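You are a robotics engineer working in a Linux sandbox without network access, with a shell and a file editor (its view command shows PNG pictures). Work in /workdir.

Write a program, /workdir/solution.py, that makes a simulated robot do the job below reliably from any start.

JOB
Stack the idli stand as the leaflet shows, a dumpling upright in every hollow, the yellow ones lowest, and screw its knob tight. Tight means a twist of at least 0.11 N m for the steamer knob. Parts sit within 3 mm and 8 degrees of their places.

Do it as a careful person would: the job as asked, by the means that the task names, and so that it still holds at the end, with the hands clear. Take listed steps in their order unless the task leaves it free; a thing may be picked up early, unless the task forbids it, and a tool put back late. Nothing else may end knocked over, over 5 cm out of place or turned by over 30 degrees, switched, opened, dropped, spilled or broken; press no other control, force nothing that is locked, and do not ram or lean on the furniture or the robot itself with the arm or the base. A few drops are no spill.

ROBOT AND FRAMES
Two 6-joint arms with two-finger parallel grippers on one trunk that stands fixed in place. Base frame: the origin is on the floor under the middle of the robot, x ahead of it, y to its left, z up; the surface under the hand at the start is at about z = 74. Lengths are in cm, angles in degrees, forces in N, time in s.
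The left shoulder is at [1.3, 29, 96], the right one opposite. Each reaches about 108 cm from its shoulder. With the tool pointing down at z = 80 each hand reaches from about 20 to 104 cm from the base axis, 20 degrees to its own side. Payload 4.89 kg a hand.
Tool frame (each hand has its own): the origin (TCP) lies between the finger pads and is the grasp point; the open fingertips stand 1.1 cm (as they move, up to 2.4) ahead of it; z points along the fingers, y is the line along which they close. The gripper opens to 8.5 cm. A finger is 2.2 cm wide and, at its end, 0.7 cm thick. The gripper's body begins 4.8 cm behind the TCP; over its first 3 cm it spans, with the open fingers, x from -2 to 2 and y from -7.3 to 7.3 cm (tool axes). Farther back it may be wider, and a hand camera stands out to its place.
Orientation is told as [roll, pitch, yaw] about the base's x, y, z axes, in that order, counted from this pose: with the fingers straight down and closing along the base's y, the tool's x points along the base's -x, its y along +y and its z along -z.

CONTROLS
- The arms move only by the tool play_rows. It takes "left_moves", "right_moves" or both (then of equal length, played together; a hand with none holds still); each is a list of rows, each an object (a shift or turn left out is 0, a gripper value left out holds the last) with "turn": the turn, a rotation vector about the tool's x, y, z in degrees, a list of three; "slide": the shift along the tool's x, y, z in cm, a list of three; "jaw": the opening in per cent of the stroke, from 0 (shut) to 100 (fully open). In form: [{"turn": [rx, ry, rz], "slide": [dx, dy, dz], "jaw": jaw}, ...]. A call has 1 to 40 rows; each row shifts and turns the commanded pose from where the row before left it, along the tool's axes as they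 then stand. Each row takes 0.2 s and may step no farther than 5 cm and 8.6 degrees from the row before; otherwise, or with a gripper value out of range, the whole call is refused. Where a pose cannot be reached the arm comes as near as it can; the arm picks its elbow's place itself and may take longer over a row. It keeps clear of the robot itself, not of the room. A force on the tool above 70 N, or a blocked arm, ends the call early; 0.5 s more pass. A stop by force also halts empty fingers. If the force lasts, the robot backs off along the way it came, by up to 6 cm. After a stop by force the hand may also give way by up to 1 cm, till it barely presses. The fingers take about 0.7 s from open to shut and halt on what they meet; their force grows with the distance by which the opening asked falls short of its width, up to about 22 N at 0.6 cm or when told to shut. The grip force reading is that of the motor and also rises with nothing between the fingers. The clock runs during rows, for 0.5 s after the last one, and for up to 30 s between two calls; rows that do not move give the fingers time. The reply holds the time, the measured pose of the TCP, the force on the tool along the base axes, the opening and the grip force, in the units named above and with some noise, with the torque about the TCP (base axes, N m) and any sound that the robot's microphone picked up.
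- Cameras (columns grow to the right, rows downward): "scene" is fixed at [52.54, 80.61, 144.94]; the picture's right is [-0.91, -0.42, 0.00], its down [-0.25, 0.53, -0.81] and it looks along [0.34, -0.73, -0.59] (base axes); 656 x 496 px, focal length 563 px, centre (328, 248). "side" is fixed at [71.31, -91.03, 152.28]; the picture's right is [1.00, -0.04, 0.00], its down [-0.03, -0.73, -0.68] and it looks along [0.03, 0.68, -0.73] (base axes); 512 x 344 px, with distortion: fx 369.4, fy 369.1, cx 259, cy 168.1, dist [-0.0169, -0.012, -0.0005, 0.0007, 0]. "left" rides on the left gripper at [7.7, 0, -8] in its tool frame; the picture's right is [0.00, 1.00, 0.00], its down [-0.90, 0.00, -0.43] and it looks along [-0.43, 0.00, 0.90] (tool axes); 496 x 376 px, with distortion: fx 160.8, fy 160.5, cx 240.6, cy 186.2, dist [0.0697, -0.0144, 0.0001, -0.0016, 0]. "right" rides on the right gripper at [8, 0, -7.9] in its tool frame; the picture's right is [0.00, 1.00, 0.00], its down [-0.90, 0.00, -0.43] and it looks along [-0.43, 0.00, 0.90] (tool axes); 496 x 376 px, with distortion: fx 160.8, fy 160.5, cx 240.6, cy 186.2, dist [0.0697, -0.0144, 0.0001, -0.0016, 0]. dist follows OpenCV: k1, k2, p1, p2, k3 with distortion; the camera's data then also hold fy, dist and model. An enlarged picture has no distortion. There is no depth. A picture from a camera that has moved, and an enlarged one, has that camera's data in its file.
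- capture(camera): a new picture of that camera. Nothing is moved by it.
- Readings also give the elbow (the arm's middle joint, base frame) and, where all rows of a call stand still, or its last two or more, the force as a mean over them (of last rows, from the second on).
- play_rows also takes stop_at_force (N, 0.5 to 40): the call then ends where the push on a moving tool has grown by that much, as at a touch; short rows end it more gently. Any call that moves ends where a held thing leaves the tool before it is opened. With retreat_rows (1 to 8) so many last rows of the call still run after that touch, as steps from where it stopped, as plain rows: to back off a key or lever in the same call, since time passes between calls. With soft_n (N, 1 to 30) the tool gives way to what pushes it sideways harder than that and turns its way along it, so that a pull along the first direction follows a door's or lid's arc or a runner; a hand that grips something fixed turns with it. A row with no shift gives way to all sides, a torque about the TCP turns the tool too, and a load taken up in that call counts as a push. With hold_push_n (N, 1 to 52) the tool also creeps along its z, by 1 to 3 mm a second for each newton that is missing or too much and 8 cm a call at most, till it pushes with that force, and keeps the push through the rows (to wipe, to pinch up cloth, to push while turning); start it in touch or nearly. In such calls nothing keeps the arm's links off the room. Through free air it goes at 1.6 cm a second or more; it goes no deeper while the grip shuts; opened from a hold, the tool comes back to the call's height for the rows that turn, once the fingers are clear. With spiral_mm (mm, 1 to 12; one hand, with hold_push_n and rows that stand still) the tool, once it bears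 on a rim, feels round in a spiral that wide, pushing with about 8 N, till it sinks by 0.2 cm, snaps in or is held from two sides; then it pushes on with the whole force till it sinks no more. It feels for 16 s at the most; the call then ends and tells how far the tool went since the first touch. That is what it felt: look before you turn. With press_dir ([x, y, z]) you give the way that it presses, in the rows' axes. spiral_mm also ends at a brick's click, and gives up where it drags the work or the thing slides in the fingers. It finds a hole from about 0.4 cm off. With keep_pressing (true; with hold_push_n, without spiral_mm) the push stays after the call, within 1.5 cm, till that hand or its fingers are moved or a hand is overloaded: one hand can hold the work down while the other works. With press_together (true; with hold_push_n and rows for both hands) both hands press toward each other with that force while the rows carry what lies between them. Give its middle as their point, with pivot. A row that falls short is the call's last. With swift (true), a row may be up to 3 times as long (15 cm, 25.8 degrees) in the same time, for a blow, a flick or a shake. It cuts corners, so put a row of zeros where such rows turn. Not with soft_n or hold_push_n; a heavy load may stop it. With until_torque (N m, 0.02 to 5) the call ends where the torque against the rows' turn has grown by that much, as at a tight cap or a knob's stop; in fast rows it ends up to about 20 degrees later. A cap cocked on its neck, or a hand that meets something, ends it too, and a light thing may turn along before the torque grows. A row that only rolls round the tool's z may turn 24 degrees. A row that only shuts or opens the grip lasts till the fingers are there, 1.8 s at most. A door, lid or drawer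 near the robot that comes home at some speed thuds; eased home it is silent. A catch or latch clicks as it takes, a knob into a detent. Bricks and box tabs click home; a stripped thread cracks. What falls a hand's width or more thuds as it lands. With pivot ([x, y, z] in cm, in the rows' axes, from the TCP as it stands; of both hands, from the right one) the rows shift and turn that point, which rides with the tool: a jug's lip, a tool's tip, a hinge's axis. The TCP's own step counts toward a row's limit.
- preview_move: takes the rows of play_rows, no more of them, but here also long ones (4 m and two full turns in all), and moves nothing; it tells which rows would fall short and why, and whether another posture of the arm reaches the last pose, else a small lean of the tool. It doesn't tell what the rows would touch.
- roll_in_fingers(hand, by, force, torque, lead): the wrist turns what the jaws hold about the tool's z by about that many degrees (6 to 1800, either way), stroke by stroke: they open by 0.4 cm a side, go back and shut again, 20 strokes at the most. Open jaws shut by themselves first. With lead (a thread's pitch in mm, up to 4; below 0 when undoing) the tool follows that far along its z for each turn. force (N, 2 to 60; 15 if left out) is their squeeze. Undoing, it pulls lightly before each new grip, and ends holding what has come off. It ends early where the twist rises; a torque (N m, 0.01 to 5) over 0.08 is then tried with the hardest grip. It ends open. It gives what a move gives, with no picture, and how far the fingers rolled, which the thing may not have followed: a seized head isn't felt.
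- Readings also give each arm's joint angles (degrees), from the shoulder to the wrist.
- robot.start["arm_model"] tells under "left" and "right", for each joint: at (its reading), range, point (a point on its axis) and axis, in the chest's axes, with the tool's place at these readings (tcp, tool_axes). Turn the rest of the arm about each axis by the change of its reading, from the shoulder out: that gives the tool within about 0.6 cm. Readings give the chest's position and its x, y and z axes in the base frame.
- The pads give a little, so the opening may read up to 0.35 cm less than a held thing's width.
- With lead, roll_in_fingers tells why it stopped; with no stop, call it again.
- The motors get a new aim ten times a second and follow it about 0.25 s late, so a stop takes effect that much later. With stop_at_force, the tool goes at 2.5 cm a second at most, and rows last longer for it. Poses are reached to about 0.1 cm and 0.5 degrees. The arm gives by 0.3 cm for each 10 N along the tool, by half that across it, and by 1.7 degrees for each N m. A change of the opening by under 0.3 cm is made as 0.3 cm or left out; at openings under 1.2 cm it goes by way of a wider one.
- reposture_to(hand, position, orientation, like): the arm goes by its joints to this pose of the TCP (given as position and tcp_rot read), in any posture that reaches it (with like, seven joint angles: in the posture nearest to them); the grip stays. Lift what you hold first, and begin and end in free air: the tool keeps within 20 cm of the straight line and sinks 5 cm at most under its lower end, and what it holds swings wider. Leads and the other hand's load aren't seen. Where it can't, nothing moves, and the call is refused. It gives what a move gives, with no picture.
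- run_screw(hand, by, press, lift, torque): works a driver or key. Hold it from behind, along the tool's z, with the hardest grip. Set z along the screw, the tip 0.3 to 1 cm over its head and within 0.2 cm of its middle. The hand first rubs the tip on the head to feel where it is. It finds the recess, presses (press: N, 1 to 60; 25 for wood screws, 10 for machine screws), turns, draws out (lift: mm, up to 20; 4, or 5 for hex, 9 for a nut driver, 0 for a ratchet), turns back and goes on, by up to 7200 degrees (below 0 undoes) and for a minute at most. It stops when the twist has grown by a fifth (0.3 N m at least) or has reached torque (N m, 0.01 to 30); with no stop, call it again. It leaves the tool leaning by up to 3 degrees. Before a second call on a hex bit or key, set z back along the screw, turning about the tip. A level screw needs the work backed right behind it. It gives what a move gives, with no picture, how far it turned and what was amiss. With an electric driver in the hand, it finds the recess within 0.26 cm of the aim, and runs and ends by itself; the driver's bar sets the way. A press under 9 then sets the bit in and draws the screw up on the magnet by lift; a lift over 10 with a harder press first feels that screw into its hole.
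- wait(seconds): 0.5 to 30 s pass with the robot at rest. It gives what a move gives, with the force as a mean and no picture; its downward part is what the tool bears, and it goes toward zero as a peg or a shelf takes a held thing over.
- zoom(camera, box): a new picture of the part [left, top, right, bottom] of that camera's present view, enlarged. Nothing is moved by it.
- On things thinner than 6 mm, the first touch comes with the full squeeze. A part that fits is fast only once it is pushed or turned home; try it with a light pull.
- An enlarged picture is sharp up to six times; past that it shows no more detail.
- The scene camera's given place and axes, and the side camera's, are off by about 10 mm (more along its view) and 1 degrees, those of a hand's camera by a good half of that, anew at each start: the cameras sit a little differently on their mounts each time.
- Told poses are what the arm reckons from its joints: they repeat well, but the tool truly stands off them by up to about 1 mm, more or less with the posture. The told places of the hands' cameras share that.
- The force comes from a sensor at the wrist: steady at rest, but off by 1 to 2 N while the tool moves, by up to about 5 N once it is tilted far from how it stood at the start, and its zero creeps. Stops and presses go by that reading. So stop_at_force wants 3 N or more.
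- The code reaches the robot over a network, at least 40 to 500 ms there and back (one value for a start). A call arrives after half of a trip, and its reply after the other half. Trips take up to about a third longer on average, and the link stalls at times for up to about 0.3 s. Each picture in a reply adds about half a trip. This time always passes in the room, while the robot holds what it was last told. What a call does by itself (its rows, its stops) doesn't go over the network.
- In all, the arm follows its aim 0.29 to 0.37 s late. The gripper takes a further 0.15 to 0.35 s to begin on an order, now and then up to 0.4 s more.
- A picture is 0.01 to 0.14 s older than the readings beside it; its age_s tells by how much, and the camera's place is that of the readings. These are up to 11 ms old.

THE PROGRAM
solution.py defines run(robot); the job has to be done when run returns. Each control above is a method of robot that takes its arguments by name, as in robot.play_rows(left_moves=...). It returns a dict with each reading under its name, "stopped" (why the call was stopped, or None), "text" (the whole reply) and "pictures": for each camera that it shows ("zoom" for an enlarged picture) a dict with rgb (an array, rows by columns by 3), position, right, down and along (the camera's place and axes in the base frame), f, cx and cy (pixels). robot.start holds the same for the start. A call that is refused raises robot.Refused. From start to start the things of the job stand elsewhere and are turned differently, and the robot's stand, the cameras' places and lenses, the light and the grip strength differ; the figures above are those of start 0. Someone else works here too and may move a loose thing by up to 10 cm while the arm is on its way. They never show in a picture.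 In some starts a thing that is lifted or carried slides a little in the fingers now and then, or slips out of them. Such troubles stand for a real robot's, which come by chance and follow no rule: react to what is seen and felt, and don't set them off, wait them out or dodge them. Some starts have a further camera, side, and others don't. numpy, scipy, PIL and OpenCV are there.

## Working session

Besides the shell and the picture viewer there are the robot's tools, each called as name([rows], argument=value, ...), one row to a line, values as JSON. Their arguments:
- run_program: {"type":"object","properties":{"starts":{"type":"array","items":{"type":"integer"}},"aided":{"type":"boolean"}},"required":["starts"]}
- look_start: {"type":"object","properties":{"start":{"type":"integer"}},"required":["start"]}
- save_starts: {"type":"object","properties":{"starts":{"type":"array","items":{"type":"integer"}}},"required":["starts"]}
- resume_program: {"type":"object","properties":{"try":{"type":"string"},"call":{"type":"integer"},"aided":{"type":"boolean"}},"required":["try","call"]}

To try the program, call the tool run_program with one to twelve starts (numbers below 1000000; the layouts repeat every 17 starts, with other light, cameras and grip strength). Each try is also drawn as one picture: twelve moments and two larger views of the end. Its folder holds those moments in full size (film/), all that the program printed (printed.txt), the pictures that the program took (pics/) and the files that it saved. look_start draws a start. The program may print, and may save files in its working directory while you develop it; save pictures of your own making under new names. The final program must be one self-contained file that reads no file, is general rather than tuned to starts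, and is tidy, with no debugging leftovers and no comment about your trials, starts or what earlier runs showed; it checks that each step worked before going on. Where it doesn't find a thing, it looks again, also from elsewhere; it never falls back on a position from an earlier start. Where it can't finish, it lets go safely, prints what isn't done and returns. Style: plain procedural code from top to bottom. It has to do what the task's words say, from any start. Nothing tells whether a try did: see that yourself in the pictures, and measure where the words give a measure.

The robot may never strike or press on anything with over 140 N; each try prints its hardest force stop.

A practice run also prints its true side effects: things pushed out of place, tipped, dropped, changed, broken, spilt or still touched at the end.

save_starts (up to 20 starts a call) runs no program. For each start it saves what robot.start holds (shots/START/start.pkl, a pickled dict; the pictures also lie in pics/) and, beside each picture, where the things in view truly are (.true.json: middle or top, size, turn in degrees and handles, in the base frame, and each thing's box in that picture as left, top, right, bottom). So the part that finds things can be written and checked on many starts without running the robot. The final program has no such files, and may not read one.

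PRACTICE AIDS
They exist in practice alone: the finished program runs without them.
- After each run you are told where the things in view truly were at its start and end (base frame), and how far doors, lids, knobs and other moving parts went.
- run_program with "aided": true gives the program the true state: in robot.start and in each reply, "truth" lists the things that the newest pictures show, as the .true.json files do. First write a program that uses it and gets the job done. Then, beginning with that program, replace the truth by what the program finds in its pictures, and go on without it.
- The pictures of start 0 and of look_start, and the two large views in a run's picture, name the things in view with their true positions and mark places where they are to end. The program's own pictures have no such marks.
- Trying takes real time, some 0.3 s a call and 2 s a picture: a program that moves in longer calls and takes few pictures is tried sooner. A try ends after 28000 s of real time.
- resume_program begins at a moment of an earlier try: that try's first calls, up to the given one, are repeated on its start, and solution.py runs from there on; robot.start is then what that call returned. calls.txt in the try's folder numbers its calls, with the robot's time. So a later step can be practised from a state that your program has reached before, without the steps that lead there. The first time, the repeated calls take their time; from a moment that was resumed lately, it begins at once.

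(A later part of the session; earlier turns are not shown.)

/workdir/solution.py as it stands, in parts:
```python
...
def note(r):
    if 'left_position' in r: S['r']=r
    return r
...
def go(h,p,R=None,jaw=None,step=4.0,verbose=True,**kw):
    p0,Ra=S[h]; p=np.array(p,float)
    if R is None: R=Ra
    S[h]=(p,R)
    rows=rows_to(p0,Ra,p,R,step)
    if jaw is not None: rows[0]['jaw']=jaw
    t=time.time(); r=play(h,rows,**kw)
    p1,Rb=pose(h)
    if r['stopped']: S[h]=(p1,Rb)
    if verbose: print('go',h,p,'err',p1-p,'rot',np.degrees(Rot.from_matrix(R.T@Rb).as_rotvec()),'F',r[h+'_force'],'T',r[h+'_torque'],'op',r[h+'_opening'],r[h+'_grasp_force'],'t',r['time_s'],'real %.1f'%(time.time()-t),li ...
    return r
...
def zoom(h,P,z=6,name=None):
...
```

View /tmp/v0.png

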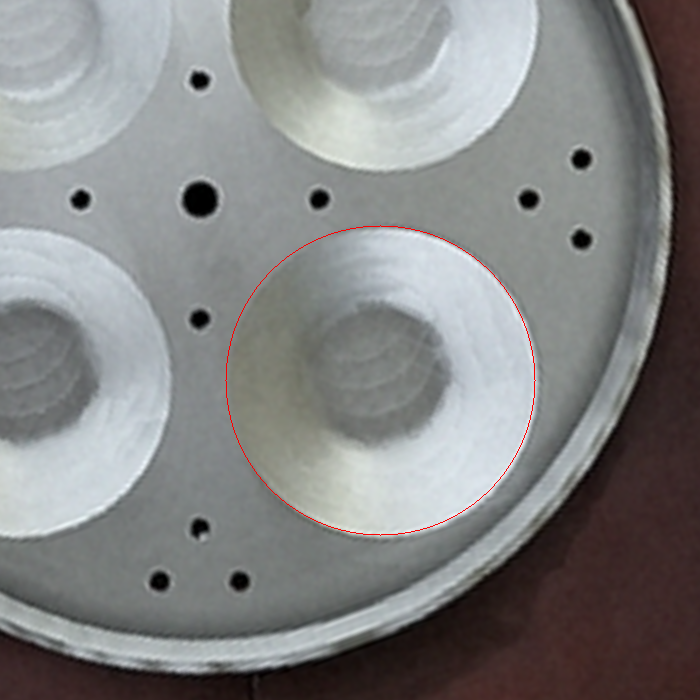

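```bash
cd /workdir; df -h . | tail -1; du -sh runs; mkdir -p src
cat > src/00_head.py <<'E'
"""Stacks the idli stand: spacers, plates and dumplings in the leaflet's order, then the knob.

Lengths are in cm and angles in degrees. A pose is a 4 x 4 matrix in the base frame.
"""
import itertools

import cv2
import numpy as np
from scipy import ndimage
from scipy.optimize import least_squares
from scipy.spatial.transform import Rotation

HANDS = ("right", "left")
UP = np.array([0.0, 0.0, 1.0])

# The arms.
UPPER_ARM, FOREARM, WRIST_SIDE, WRIST_LINK, TOOL_LENGTH = 42.5, 39.2, 13.4, 10.0, 24.2
FULL_REACH = 81.2
WRIST_TURN = 168.0
STROKE = 8.5
FINGERS_DOWN = np.diag([-1.0, 1.0, -1.0, 1.0])

# The parts.
FOOT_RADIUS, BOSS_HEIGHT, ROD_RADIUS, ROD_HEIGHT = 6.6, 1.2, 0.3, 15.9
SPACER_RADIUS, BORE_RADIUS = 1.0, 0.35
SPACER_HEIGHT = {"short": 2.0, "long": 4.4}
PLATE_RADIUS, DECK_HEIGHT, DECK_THICKNESS, RIM_HEIGHT = 9.15, 1.5, 0.3, 0.9
HOLLOW_OFFSET, HOLLOW_DEPTH = 5.16, 1.2
PLATE_HOLES = np.array([[0.0, 0.0, 0.0]] + [
    [r * np.cos(np.radians(a + b)), r * np.sin(np.radians(a + b)), 0.0]
    for a in (0, 90, 180, 270) for r, b in ((2.4, 0), (6.6, 0), (7.7, 6), (7.7, -6))])
BOARD_HEIGHT = 1.0

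# With the tool leaning this far, its camera looks straight down on what the fingers hold.
LEAN = 40.0
TRAVEL_HEIGHT = 23.0

S = {}


class Failed(Exception):
    """A step did not work."""
E
cat > src/10_geometry.py <<'E'


# ---------------------------------------------------------------- geometry

def unit(v):
    return v / np.linalg.norm(v, axis=-1, keepdims=True)


def wrap(angle, period=360.0):
    return (angle + period / 2) % period - period / 2


def heading(angle):
    return np.array([np.cos(np.radians(angle)), np.sin(np.radians(angle)), 0.0])


def bearing(v):
    return np.degrees(np.arctan2(v[1], v[0]))


def span(a, b):
    """The level distance between two points."""
    return np.hypot(a[0] - b[0], a[1] - b[1])


def frame(place=(0, 0, 0), turn=(0, 0, 0)):
    """The pose at a place, turned by a rotation vector."""
    pose = np.eye(4)
    pose[:3, :3] = Rotation.from_rotvec(np.radians(turn)).as_matrix()
    pose[:3, 3] = place
    return pose


def turn_of(pose):
    return np.degrees(Rotation.from_matrix(pose[:3, :3]).as_rotvec())


def apply(pose, points):
    return np.asarray(points, float) @ pose[:3, :3].T + pose[:3, 3]


def shifted(pose, shift):
    moved = pose.copy()
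    moved[:3, 3] += shift
    return moved


def tool_pose(place, roll, pitch, yaw, point=(0, 0, 0)):
    """The pose of a tool that has its given point at a place."""
    pose = np.eye(4)
    pose[:3, :3] = Rotation.from_euler("xyz", [roll, pitch, yaw], degrees=True).as_matrix()
    pose = pose @ FINGERS_DOWN
    pose[:3, 3] = np.asarray(place, float) - pose[:3, :3] @ np.asarray(point, float)
    return pose


def at_height(place, height):
    """The point over a place, so high above the table."""
    return np.array([place[0], place[1], S["table"] + height])


# ---------------------------------------------------------------- reach and clearance

def posture(hand, pose):
    """How far the arm is stretched, how far its wrist is turned, its bearing and points along its links."""
    side = 1.0 if hand == "right" else -1.0
    shoulder = S["shoulder"][hand]
    wrist = pose[:3, 3] - TOOL_LENGTH * pose[:3, 2]
    way = bearing(wrist - shoulder) - side * np.degrees(np.arcsin(min(1.0, WRIST_SIDE / span(wrist, shoulder))))
    ahead, across = heading(way), heading(way + 90)
    link = unit(np.cross(pose[:3, 2], across))
    bend = wrist - WRIST_LINK * link
    end = bend - side * WRIST_SIDE * across
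    stretch = np.linalg.norm(end - shoulder)
    twist = np.degrees(np.arctan2(np.cross(link, pose[:3, 0]) @ pose[:3, 2], -link @ pose[:3, 0]))
    rise = np.arctan2(end[2] - shoulder[2], (end - shoulder) @ ahead) + np.arccos(np.clip(
        (UPPER_ARM ** 2 + stretch ** 2 - FOREARM ** 2) / (2 * UPPER_ARM * stretch), -1, 1))
    elbow = shoulder + UPPER_ARM * (np.cos(rise) * ahead + np.sin(rise) * UP)
    links = np.vstack([np.linspace(pose[:3, 3] - 17 * pose[:3, 2], wrist, 3), np.linspace(wrist, bend, 3),
                       np.linspace(bend, end, 4), np.linspace(end, elbow, 10)])
    return stretch, twist, way, links


def reachable(hand, pose):
    stretch, twist, _, _ = posture(hand, pose)
    return 25 < stretch < FULL_REACH and abs(twist) < WRIST_TURN


def angles_of(hand, pose):
    """Roll, pitch and yaw of a pose, the yaw counted the way that the wrist has to turn."""
    angles = Rotation.from_matrix((pose @ FINGERS_DOWN)[:3, :3]).as_euler("xyz", degrees=True)
    _, twist, way, _ = posture(hand, pose)
    angles[2] = way + twist + wrap(angles[2] - way - twist)
    return angles


def fingertip(opening):
    """How far the fingertips stand ahead of the TCP."""
    return np.sqrt(5.715 ** 2 - (opening / 2 - 0.55) ** 2) - 3.295


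def hand_boxes(opening):
    """Boxes round the fingers, the body and the camera, as ranges along the tool's axes."""
    tip, pad = fingertip(opening), opening / 2
    finger = [((-1.1, 1.1), (pad, pad + 0.7), (tip - 3.8, tip)),
              ((-0.9, 0.9), (pad, pad + 1.3), (tip - 4.6, tip - 0.7)),
              ((-1.8, 1.8), (pad - 0.3, pad + 3.0), (-5.0, tip - 4.0))]
    other = [(x, (-y[1], -y[0]), z) for x, y, z in finger]
    width = 6.5 + 0.1 * opening
    return finger + other + [((-2.0, 2.0), (-width, width), (-10.0, -4.8)), ((-4.0, 4.0), (-4.3, 4.3), (-17.0, -10.0)),
                             ((-5.8, -3.2), (-1.7, 1.7), (-12.9, -8.4)), ((3.8, 10.3), (-1.7, 1.7), (-13.0, -8.5))]


def hand_points(opening):
    key = ("hand", round(opening, 1))
    if key not in S:
        points = []
        for box in hand_boxes(opening):
            grid = np.stack(np.meshgrid(*[np.linspace(a, b, int((b - a) / 1.1) + 2) for a, b in box]), -1).reshape(-1, 3)
            points.append(grid[((grid == grid.min(0)) | (grid == grid.max(0))).any(1)])
        S[key] = np.vstack(points)
    return S[key]


def obstacles(skip=None):
    """Upright cylinders (x, y, radius, top) round the things on the table."""
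    return np.array([[0.0, 0.0, 0.0, 0.0]] + [[t["at"][0], t["at"][1], radius, S["table"] + top]
                    for t in S["things"] if t is not skip for radius, top in outline_of(t)])


def outline_of(thing):
    if thing["kind"] == "foot":
        return [(FOOT_RADIUS, BOSS_HEIGHT), (1.0, ROD_HEIGHT + 0.2)] + S["stacked"]
    if thing["kind"] == "plate":
        return [(PLATE_RADIUS, DECK_HEIGHT + RIM_HEIGHT)]
    return [(1.9, 5.4)]


def gaps(points, cylinders):
    """The distance of each point from the nearest cylinder or the leaflet."""
    out = np.hypot(points[:, None, 0] - cylinders[:, 0], points[:, None, 1] - cylinders[:, 1]) - cylinders[:, 2]
    over = points[:, None, 2] - cylinders[:, 3]
    gap = np.where((out > 0) & (over > 0), np.hypot(out, over), np.maximum(out, over)).min(1)
    return np.minimum(gap, leaflet_gap(points))


def leaflet_gap(points):
    return 104.0 + 0.3 * (points[:, 2] - S["table"]) - points[:, 0]


def clearance(hand, pose, opening, skip=None):
    """How near the hand and the arm come to the things on the table."""
    cylinders = obstacles(skip)
    points, links = apply(pose, hand_points(opening)), posture(hand, pose)[3]
    body = points[hand_points(opening)[:, 2] < -3, 2].min() - S["table"] - BOARD_HEIGHT
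    return min(gaps(points, cylinders).min(), gaps(links, cylinders).min() - 6.5,
               links[:, 2].min() - S["table"] - 7.5, body)
E
cat > src/20_motion.py <<'E'


# ---------------------------------------------------------------- motion

def reading(hand, name):
    return np.array(S["reply"][hand + "_" + name], float)


def pose_of(hand):
    return tool_pose(reading(hand, "position"), *reading(hand, "tcp_rot"))


def opening_of(hand):
    return float(reading(hand, "opening"))


def note(hand, reply):
    """Keeps a reply, and the commanded pose in step with where the hand is. True if the call was stopped."""
    S["reply"] = reply
    off = np.linalg.inv(S["aim"][hand]) @ pose_of(hand)
    if reply["stopped"] or np.linalg.norm(off[:3, 3]) > 0.6 or np.linalg.norm(turn_of(off)) > 1.5:
        S["aim"][hand] = pose_of(hand)
    return bool(reply["stopped"])


def follow(hand, poses, step=4.5, opening=None, **options):
    """Moves the tool through poses, in rows of at most the given step. True if it was stopped on the way."""
    rows, last = [], S["aim"][hand]
    for pose in poses:
        change = np.linalg.inv(last) @ pose
        turn = turn_of(change)
        count = int(max(np.linalg.norm(change[:3, 3]) / step, np.linalg.norm(turn) / 8.3)) + 1
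        for i in range(count):
            slide = frame(turn=-turn * i / count)[:3, :3] @ change[:3, 3] / count
            rows.append({"slide": slide.tolist(), "turn": (turn / count).tolist()})
        last = pose
    if opening is not None:
        rows[0]["jaw"] = 100 * opening / STROKE
    if not options:
        rows.append({})
    for first in range(0, len(rows), 40):
        for row in rows[first:first + 40]:
            S["aim"][hand] = S["aim"][hand] @ frame(row.get("slide", (0, 0, 0)), row.get("turn", (0, 0, 0)))
        if note(hand, S["robot"].play_rows(**{hand + "_moves": rows[first:first + 40]}, **options)):
            return True
    return False


def move(hand, poses, step=4.5, opening=None):
    """A move through free air."""
    if follow(hand, poses, step, opening):
        raise Failed("the %s hand was %s" % (hand, S["reply"]["stopped"]))


def set_jaw(hand, opening):
    note(hand, S["robot"].play_rows(**{hand + "_moves": [{"jaw": 100 * opening / STROKE}, {}]}))


def raised(pose):
    """A pose brought up to where the hand passes over everything."""
    return shifted(pose, UP * max(0.0, S["table"] + TRAVEL_HEIGHT - pose[2, 3]))


def drawn_in(hand, pose):
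    """A pose drawn toward the shoulder till it is in reach and clear of the leaflet."""
    for _ in range(80):
        stretch, _, _, links = posture(hand, pose)
        gap = min(leaflet_gap(links).min() - 7.5, leaflet_gap(apply(pose, hand_points(STROKE))).min() - 0.5)
        if stretch < FULL_REACH and gap > 0:
            break
        pose = shifted(pose, 0.5 * heading(bearing(S["shoulder"][hand] - pose[:3, 3])))
    return pose


def glide(hand, start, goal, step=4.0):
    """Poses from one pose to another that turn the wrist the way it can go and stay in reach."""
    first, last = angles_of(hand, start), angles_of(hand, goal)
    count = int(max(np.linalg.norm(goal[:3, 3] - start[:3, 3]) / step, np.linalg.norm(last - first) / (1.9 * step))) + 1
    return [drawn_in(hand, tool_pose(start[:3, 3] + (goal[:3, 3] - start[:3, 3]) * i / count,
                                     *(first + (last - first) * i / count))) for i in range(1, count)] + [goal]


def route(hand, goal, step=4.0):
    """Poses that lead up, across and down to a goal."""
    start = S["aim"][hand]
    high_start, high_goal = drawn_in(hand, raised(start)), drawn_in(hand, raised(goal))
    return (glide(hand, start, high_start, step) + glide(hand, high_start, high_goal, step)
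            + glide(hand, high_goal, goal, step))


def park(hand):
    """Takes a hand out of the other's way."""
    place = at_height(S["shoulder"][hand] + [42, 12 if hand == "left" else -12, 0], TRAVEL_HEIGHT + 5)
    if span(place, S["aim"][hand][:3, 3]) > 1:
        move(hand, route(hand, tool_pose(place, 0, 0, np.clip(angles_of(hand, S["aim"][hand])[2], -120, 120))))


def travel(hand, goal, step=4.0, opening=None):
    park("left" if hand == "right" else "right")
    move(hand, route(hand, goal, step), step + 0.5, opening)
E
cat > src/30_camera.py <<'E'


# ---------------------------------------------------------------- cameras

def told_camera(picture):
    pose = np.eye(4)
    pose[:3, :3] = np.column_stack([picture["right"], picture["down"], picture["along"]])
    pose[:3, 3] = picture["position"]
    return pose


def mount_of(hand):
    """The pose of a hand's camera in the tool frame."""
    return S["mount"][hand] @ S["mount_error"][hand]


def project(view, points):
    local = apply(np.linalg.inv(view["camera"]), points)
    return view["f"] * local[..., :2] / np.maximum(local[..., 2:], 0.1) + view["centre"]


def rays(view, pixels):
    flat = (np.asarray(pixels, float) - view["centre"]) / view["f"]
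    return unit(np.concatenate([flat, np.ones_like(flat[..., :1])], -1) @ view["camera"][:3, :3].T)


def onto_plane(view, pixels, point, normal=UP):
    """Where the lines of sight through pixels meet a plane."""
    eye, ways = view["camera"][:3, 3], rays(view, pixels)
    return eye + ways * (((point - eye) @ normal) / (ways @ normal))[..., None]


def sample(image, pixels):
    pixels = pixels.astype(np.float32)
    return cv2.remap(image, pixels[..., 0], pixels[..., 1], cv2.INTER_LINEAR, borderMode=cv2.BORDER_REPLICATE)


def look(hand, point, radius):
    """An enlarged picture of what lies within a radius of a point."""
    lens = S["robot"].start["pictures"][hand]
    height, width = lens["rgb"].shape[:2]
    local = apply(np.linalg.inv(pose_of(hand) @ mount_of(hand)), point)
    ball = local + radius * unit(np.array([d for d in itertools.product((-1.0, 0.0, 1.0), repeat=3) if any(d)]))
    flat = ball[:, :2] / np.maximum(ball[:, 2:], 0.1)
    pixels = flat * lens["f"] + [lens["cx"], lens["cy"]]
    size = np.array([width, height])
    half = size / 2 * np.clip((np.ptp(pixels, axis=0) / size).max(), 1 / 6, 0.9)
    middle = np.clip((pixels.min(0) + pixels.max(0)) / 2, half, size - half)
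    box = [int(round(v)) for v in np.concatenate([middle - half, middle + half])]
    picture = S["robot"].zoom(camera=hand, box=box)["pictures"]["zoom"]
    told = told_camera(picture)
    view = {"hand": hand, "rgb": picture["rgb"].astype(np.float32), "told": told,
            "camera": told @ S["mount_error"][hand], "tool": told @ np.linalg.inv(S["mount"][hand]),
            "f": np.array([picture["f"], picture.get("fy", picture["f"])]),
            "centre": np.array([picture["cx"], picture["cy"]]), "opening": opening_of(hand)}
    view["free"] = free_of_hand(view)
    return view


def free_of_hand(view):
    """A mask of the pixels that the hand's own fingers leave free."""
    free = np.ones(view["rgb"].shape[:2], np.uint8)
    for box in hand_boxes(view["opening"])[:7]:
        corners = apply(view["tool"], list(itertools.product(*box)))
        cv2.fillConvexPoly(free, cv2.convexHull(np.clip(project(view, corners), -9000, 9000).astype(np.int32)), 0)
    return free


def in_sight(hand, pose, point, radius):
    """Whether the camera of a hand at a pose shows all round a point, clear of the fingers."""
    x, y, z = apply(np.linalg.inv(pose @ mount_of(hand)), point)
    return z > 0 and abs(x) + 1.6 * radius < 1.25 * z and -1.0 * z < y - 1.4 * radius and y + radius < 0.33 * z


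def go_and_see(hand, point, eye, radius, pitches=(LEAN, 20, 0, -20), yaws=None):
    """Puts a hand's camera at or near the eye's place, so that it sees a point, and takes the picture."""
    _, pitch_now, yaw_now = angles_of(hand, S["aim"][hand])
    choices = []
    for pitch in pitches:
        for yaw in yaw_now + np.arange(-180, 180, 15) if yaws is None else yaws:
            wanted = raised(tool_pose(eye, 0, pitch, yaw, mount_of(hand)[:3, 3]))
            pose = drawn_in(hand, wanted)
            if reachable(hand, pose) and in_sight(hand, pose, point, radius):
                cost = abs(angles_of(hand, pose)[2] - yaw_now) + abs(pitch - pitch_now)
                choices.append((cost + 20 * span(pose[:3, 3], wanted[:3, 3]), pose))
    for _, pose in sorted(choices, key=lambda choice: choice[0]):
        if clearance(hand, pose, STROKE) > 1.5:
            travel(hand, pose, opening=STROKE)
            return look(hand, point, radius)
    return None


def set_up(robot):
    start = robot.start
    S.clear()
    S.update(robot=robot, reply=start, table=74.0, things=[], stacked=[], shoulder={}, aim={}, mount={}, mount_error={})
    for hand in HANDS:
        S["shoulder"][hand] = np.add(start["chest position"], start["arm_model"][hand]["point"][0])
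        S["aim"][hand] = pose_of(hand)
        S["mount"][hand] = np.linalg.inv(pose_of(hand)) @ told_camera(start["pictures"][hand])
        S["mount_error"][hand] = np.eye(4)
E
cat > dev/dbg.py <<'E'


import pickle, time
np.set_printoptions(precision=2,suppress=True,linewidth=200)
def save(view,name,**kw):
    if view is None: print('no view',name); return
    v={k:x for k,x in view.items() if k not in('rgb','free')}; v.update(kw)
    v['png']=cv2.imencode('.png',view['rgb'].astype(np.uint8)[:,:,::-1])[1]
    pickle.dump(v,open(name+'.pkl','wb'))
E
cat > dev/s1.py <<'E'
def run(robot):
    set_up(robot)
    for h in HANDS:
        st,tw,way,_=posture(h,pose_of(h)); q=reading(h,'joint angles')
        assert abs(abs(tw)-abs(q[6]))<1 and abs(abs(way)-abs(q[0]))<1,(tw,way,q)
    k=0
    for hand,spots in (('right',[(70,-60),(70,-36),(70,-12),(94,-12),(96,-36),(94,-60)]),('left',[(70,12),(70,38),(96,38),(94,12)])):
        for p in spots:
            v=go_and_see(hand,at_height(p,2),at_height(p,38),17,pitches=(20,0,10))
            save(v,'s%d'%k); k+=1
E
cat > dev/build.sh <<'E'
#!/bin/bash
cd /workdir; cat src/*.py > solution.py
if [ -n "$1" ]; then cat dev/dbg.py >> solution.py; for f in "$@"; do cat dev/$f.py >> solution.py; done; fi
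python3 -c "import ast;ast.parse(open('solution.py').read())"
E
chmod +x dev/build.sh; dev/build.sh s1
```

```text
/dev/vda        252G  1.6G   80G   2% /
152M	runs
```

run_program(starts=[16])

```text
start 16: the program ran to its end; ended at 49 s after 22 calls; force stops 0; side effects: none; picture: runs/008_start16/film.png
truly, at the start (base frame, cm): steamer foot middle [83.7, 1.5, 81.9], turned -57.0 degrees; short spacer middle [71.7, -6.1, 75.0], turned -18.0 degrees; steamer plate middle [77.0, 22.0, 75.2], turned -90.0 degrees; round dumpling middle [102.3, -3.4, 75.5], turned -134.0 degrees; round dumpling middle [70.7, -15.3, 76.5], turned -58.0 degrees; round dumpling middle [105.2, -28.0, 75.5], turned 111.0 degrees; round dumpling middle [107.7, -35.6, 75.5], turned -84.0 degrees; long spacer middle [67.2, -6.8, 76.2], turned -18.0 degrees; steamer plate middle [80.7, 48.2, 75.2], turned -62.0 degrees; pointed dumpling middle [96.2, -11.9, 75.8], turned -71.0 degrees; pointed dumpling middle [101.2, 8.9, 75.8], turned 60.0 degrees; pointed dumpling middle [69.8, -22.2, 76.8], turned 34.0 degrees; pointed dumpling middle [79.2, -45.9, 75.8], turned -84.0 degrees; long spacer middle [71.7, 3.4, 76.2], turned 42.0 degrees; steamer plate middle [97.3, 30.2, 75.2], turned -46.0 degrees; pointed dumpling middle [68.2, -30.0, 76.8], turned -147.0 degrees
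truly, at the end (base frame, cm): steamer foot middle [83.7, 1.5, 81.9], turned -57.0 degrees; short spacer middle [71.7, -6.1, 75.0], turned -18.0 degrees; steamer plate middle [77.0, 22.0, 75.2], turned -90.0 degrees; round dumpling middle [102.3, -3.4, 75.5], turned -134.0 degrees; round dumpling middle [70.7, -15.3, 76.5], turned -58.0 degrees; round dumpling middle [105.2, -28.0, 75.5], turned 111.0 degrees; round dumpling middle [107.7, -35.6, 75.5], turned -84.0 degrees; long spacer middle [67.2, -6.8, 76.2], turned -18.0 degrees; steamer plate middle [80.7, 48.2, 75.2], turned -62.0 degrees; pointed dumpling middle [96.2, -11.9, 75.8], turned -71.0 degrees; pointed dumpling middle [101.2, 8.9, 75.8], turned 60.0 degrees; pointed dumpling middle [69.8, -22.2, 76.8], turned 34.0 degrees; pointed dumpling middle [79.2, -45.9, 75.8], turned -84.0 degrees; long spacer middle [71.7, 3.4, 76.2], turned 42.0 degrees; steamer plate middle [97.3, 30.2, 75.2], turned -46.0 degrees; pointed dumpling middle [68.2, -30.0, 76.8], turned -147.0 degrees
```

```bash
cd /workdir; cat > dev/off.py <<'E'
import glob,pickle,sys,json,os
_src=''.join(open(f).read() for f in sorted(glob.glob('/workdir/src/*.py')))
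exec(compile(_src,'src','exec'))
np.set_printoptions(precision=2,suppress=True,linewidth=200)
S.update(table=74.0,things=[],stacked=[])
def load(f):
    v=pickle.load(open(f,'rb')); v['rgb']=cv2.imdecode(v['png'],1)[:,:,::-1].astype(np.float32); v['free']=free_of_hand(v); return v
def bgr(v): return np.ascontiguousarray(np.clip(v['rgb'],0,255).astype(np.uint8)[:,:,::-1])
def mont(ims,cols,out='/tmp/v0.png',sc=1):
    h=max(i.shape[0] for i in ims);w=max(i.shape[1] for i in ims)
    ims=[cv2.copyMakeBorder(i,0,h-i.shape[0],0,w-i.shape[1],0) for i in ims]
    while len(ims)%cols: ims.append(ims[0]*0)
    m=np.vstack([np.hstack(ims[i:i+cols]) for i in range(0,len(ims),cols)])
    if sc!=1: m=cv2.resize(m,None,fx=sc,fy=sc,interpolation=cv2.INTER_AREA if sc<1 else cv2.INTER_CUBIC)
    cv2.imwrite(out,m)
def lastrun(): return sorted(glob.glob('/workdir/runs/*'),key=os.path.getmtime)[-1]
E
python3 - <<'E'
exec(open('/workdir/dev/off.py').read())
ims=[]
for f in sorted(glob.glob(lastrun()+'/s?.pkl')):
    v=load(f); im=bgr(v); print(v['camera'][:3,3],v['f'])
    cv2.drawContours(im,cv2.findContours(v['free'],cv2.RETR_LIST,1)[0],-1,(0,255,255),1); ims.append(im)
mont(ims,4,sc=0.8)
E
```

```text
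[ 70.03 -59.95 111.98] [332.8 332.8]
[ 69.99 -36.02 112.02] [334.6 334.6]
[ 70.01 -11.99 111.93] [333.1 333.1]
[ 93.81 -11.97 111.96] [331.9 331.9]
[ 95.8  -35.95 111.98] [331.9 331.9]
[ 93.78 -59.92 112.03] [334.6 334.6]
[ 69.91  12.07 111.97] [334.6 334.6]
[ 69.98  38.05 112.02] [334.6 334.6]
[ 96.04  37.93 111.96] [333.2 333.2]
[ 93.96  11.89 111.96] [331.4 331.4]
```

View /tmp/v0.png

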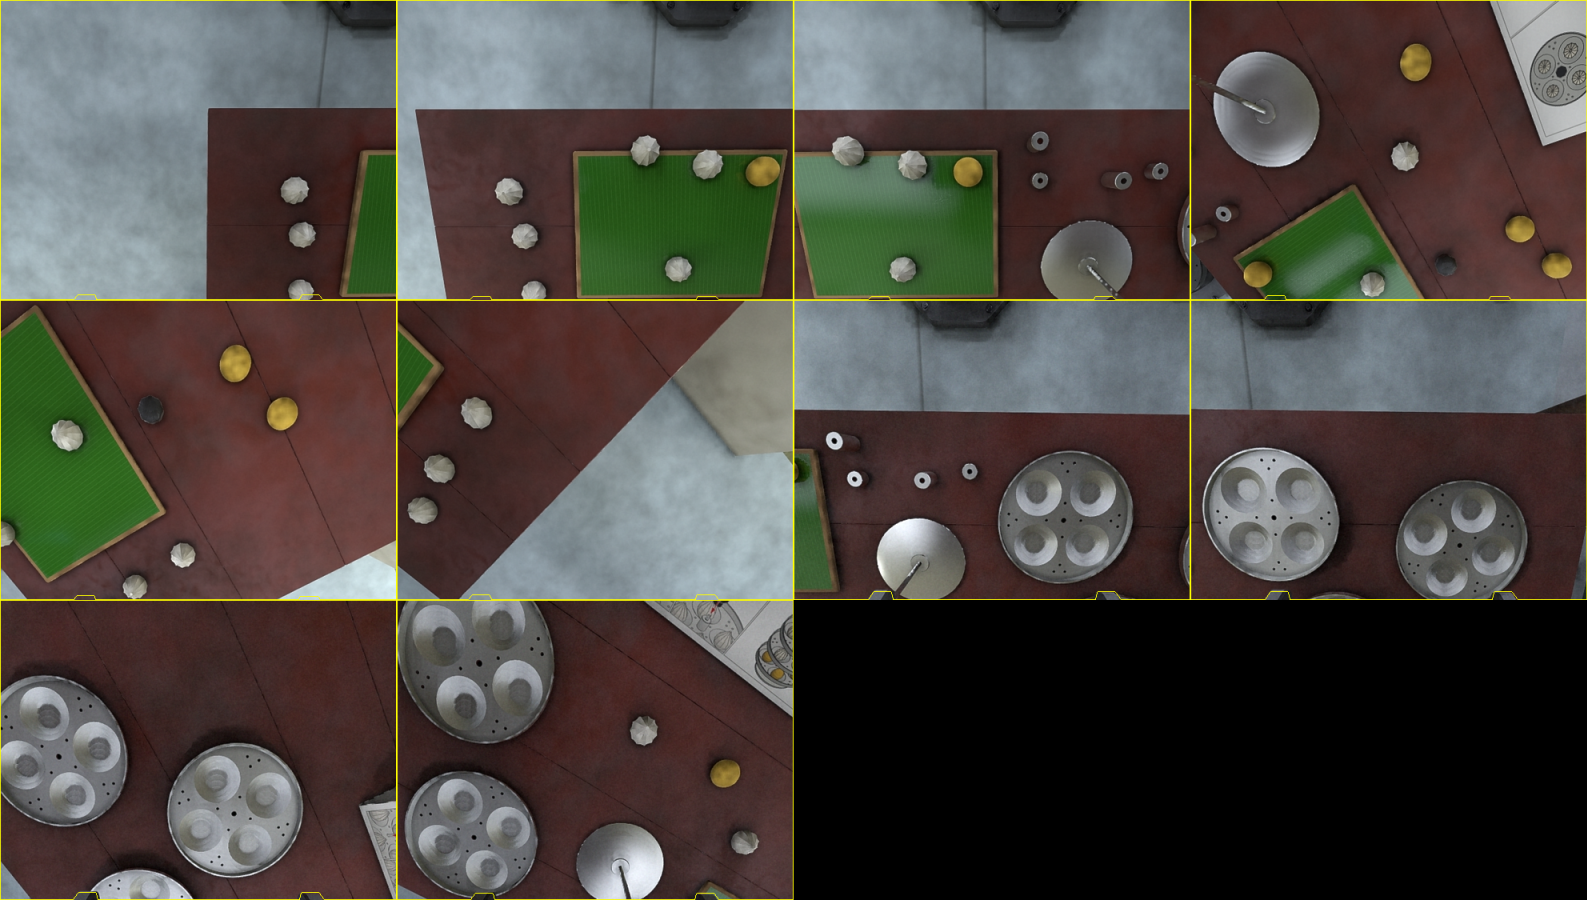

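```bash
cd /workdir; cat > dev/s2.py <<'E'
def run(robot):
    set_up(robot)
    T=robot.start['truth']; pickle.dump(T,open('truth.pkl','wb'))
    k=0; kk=0
    P=min((t['centre'] for t in T if 'plate' in t['name']),key=lambda c:c[0]+c[1]); P=at_height(P,1.5)
    F=[t['centre'] for t in T if 'foot' in t['name']][0]
    for hand,spots in (('left',[(70,38),(96,38),(96,12),(70,12)]),('right',[(70,-12),(70,-36),(70,-58),(96,-58),(98,-36),(96,-12)])):
        for p in spots:
            v=go_and_see(hand,at_height(p,2),at_height(p,38),17,pitches=(20,0,10))
            save(v,'s%d'%k); k+=1
        way=bearing(P-S['shoulder'][hand])+(9 if hand=='left' else -9)
        for j,(rel,pitch) in enumerate(((140,45),(70,10),(0,-15),(0,25),(-70,10),(-140,45))):
            axis=(tool_pose(P,0,pitch+8,way+rel)@mount_of(hand))[:3,2]
            v=go_and_see(hand,P,P-36*axis,9,pitches=(pitch,),yaws=[way+rel]); save(v,'c%s%d'%(hand[0],j))
    D=[t for t in T if 'dump' in t['name'] and t['tilt']>0]
    D+=[t for t in T if 'round' in t['name'] and t['tilt']==0][:2]+[t for t in T if 'pointed' in t['name'] and t['tilt']==0][:2]
    for i,t in enumerate(D):
        c=np.array(t['centre']); way=bearing(S['shoulder']['right']-c)
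        for j,(a,d) in enumerate(((50,30),(-50,30),(0,0))):
            v=go_and_see('right',c,at_height(c+d*heading(way+a),31),3); save(v,'d%d_%d'%(i,j),truth=t)
    v=go_and_see('right',at_height(F,1),at_height(F,33),8); save(v,'f0')
    save(look('right',at_height(F,15.9),1),'f1')
    way=bearing(S['shoulder']['right']-np.array(F))
    for j,a in enumerate((45,-45)):
        v=go_and_see('right',at_height(F,15),at_height(F+16*heading(way+a),31),1.5); save(v,'f%d'%(j+2))
E
dev/build.sh s2
```

```text
(no output)
```

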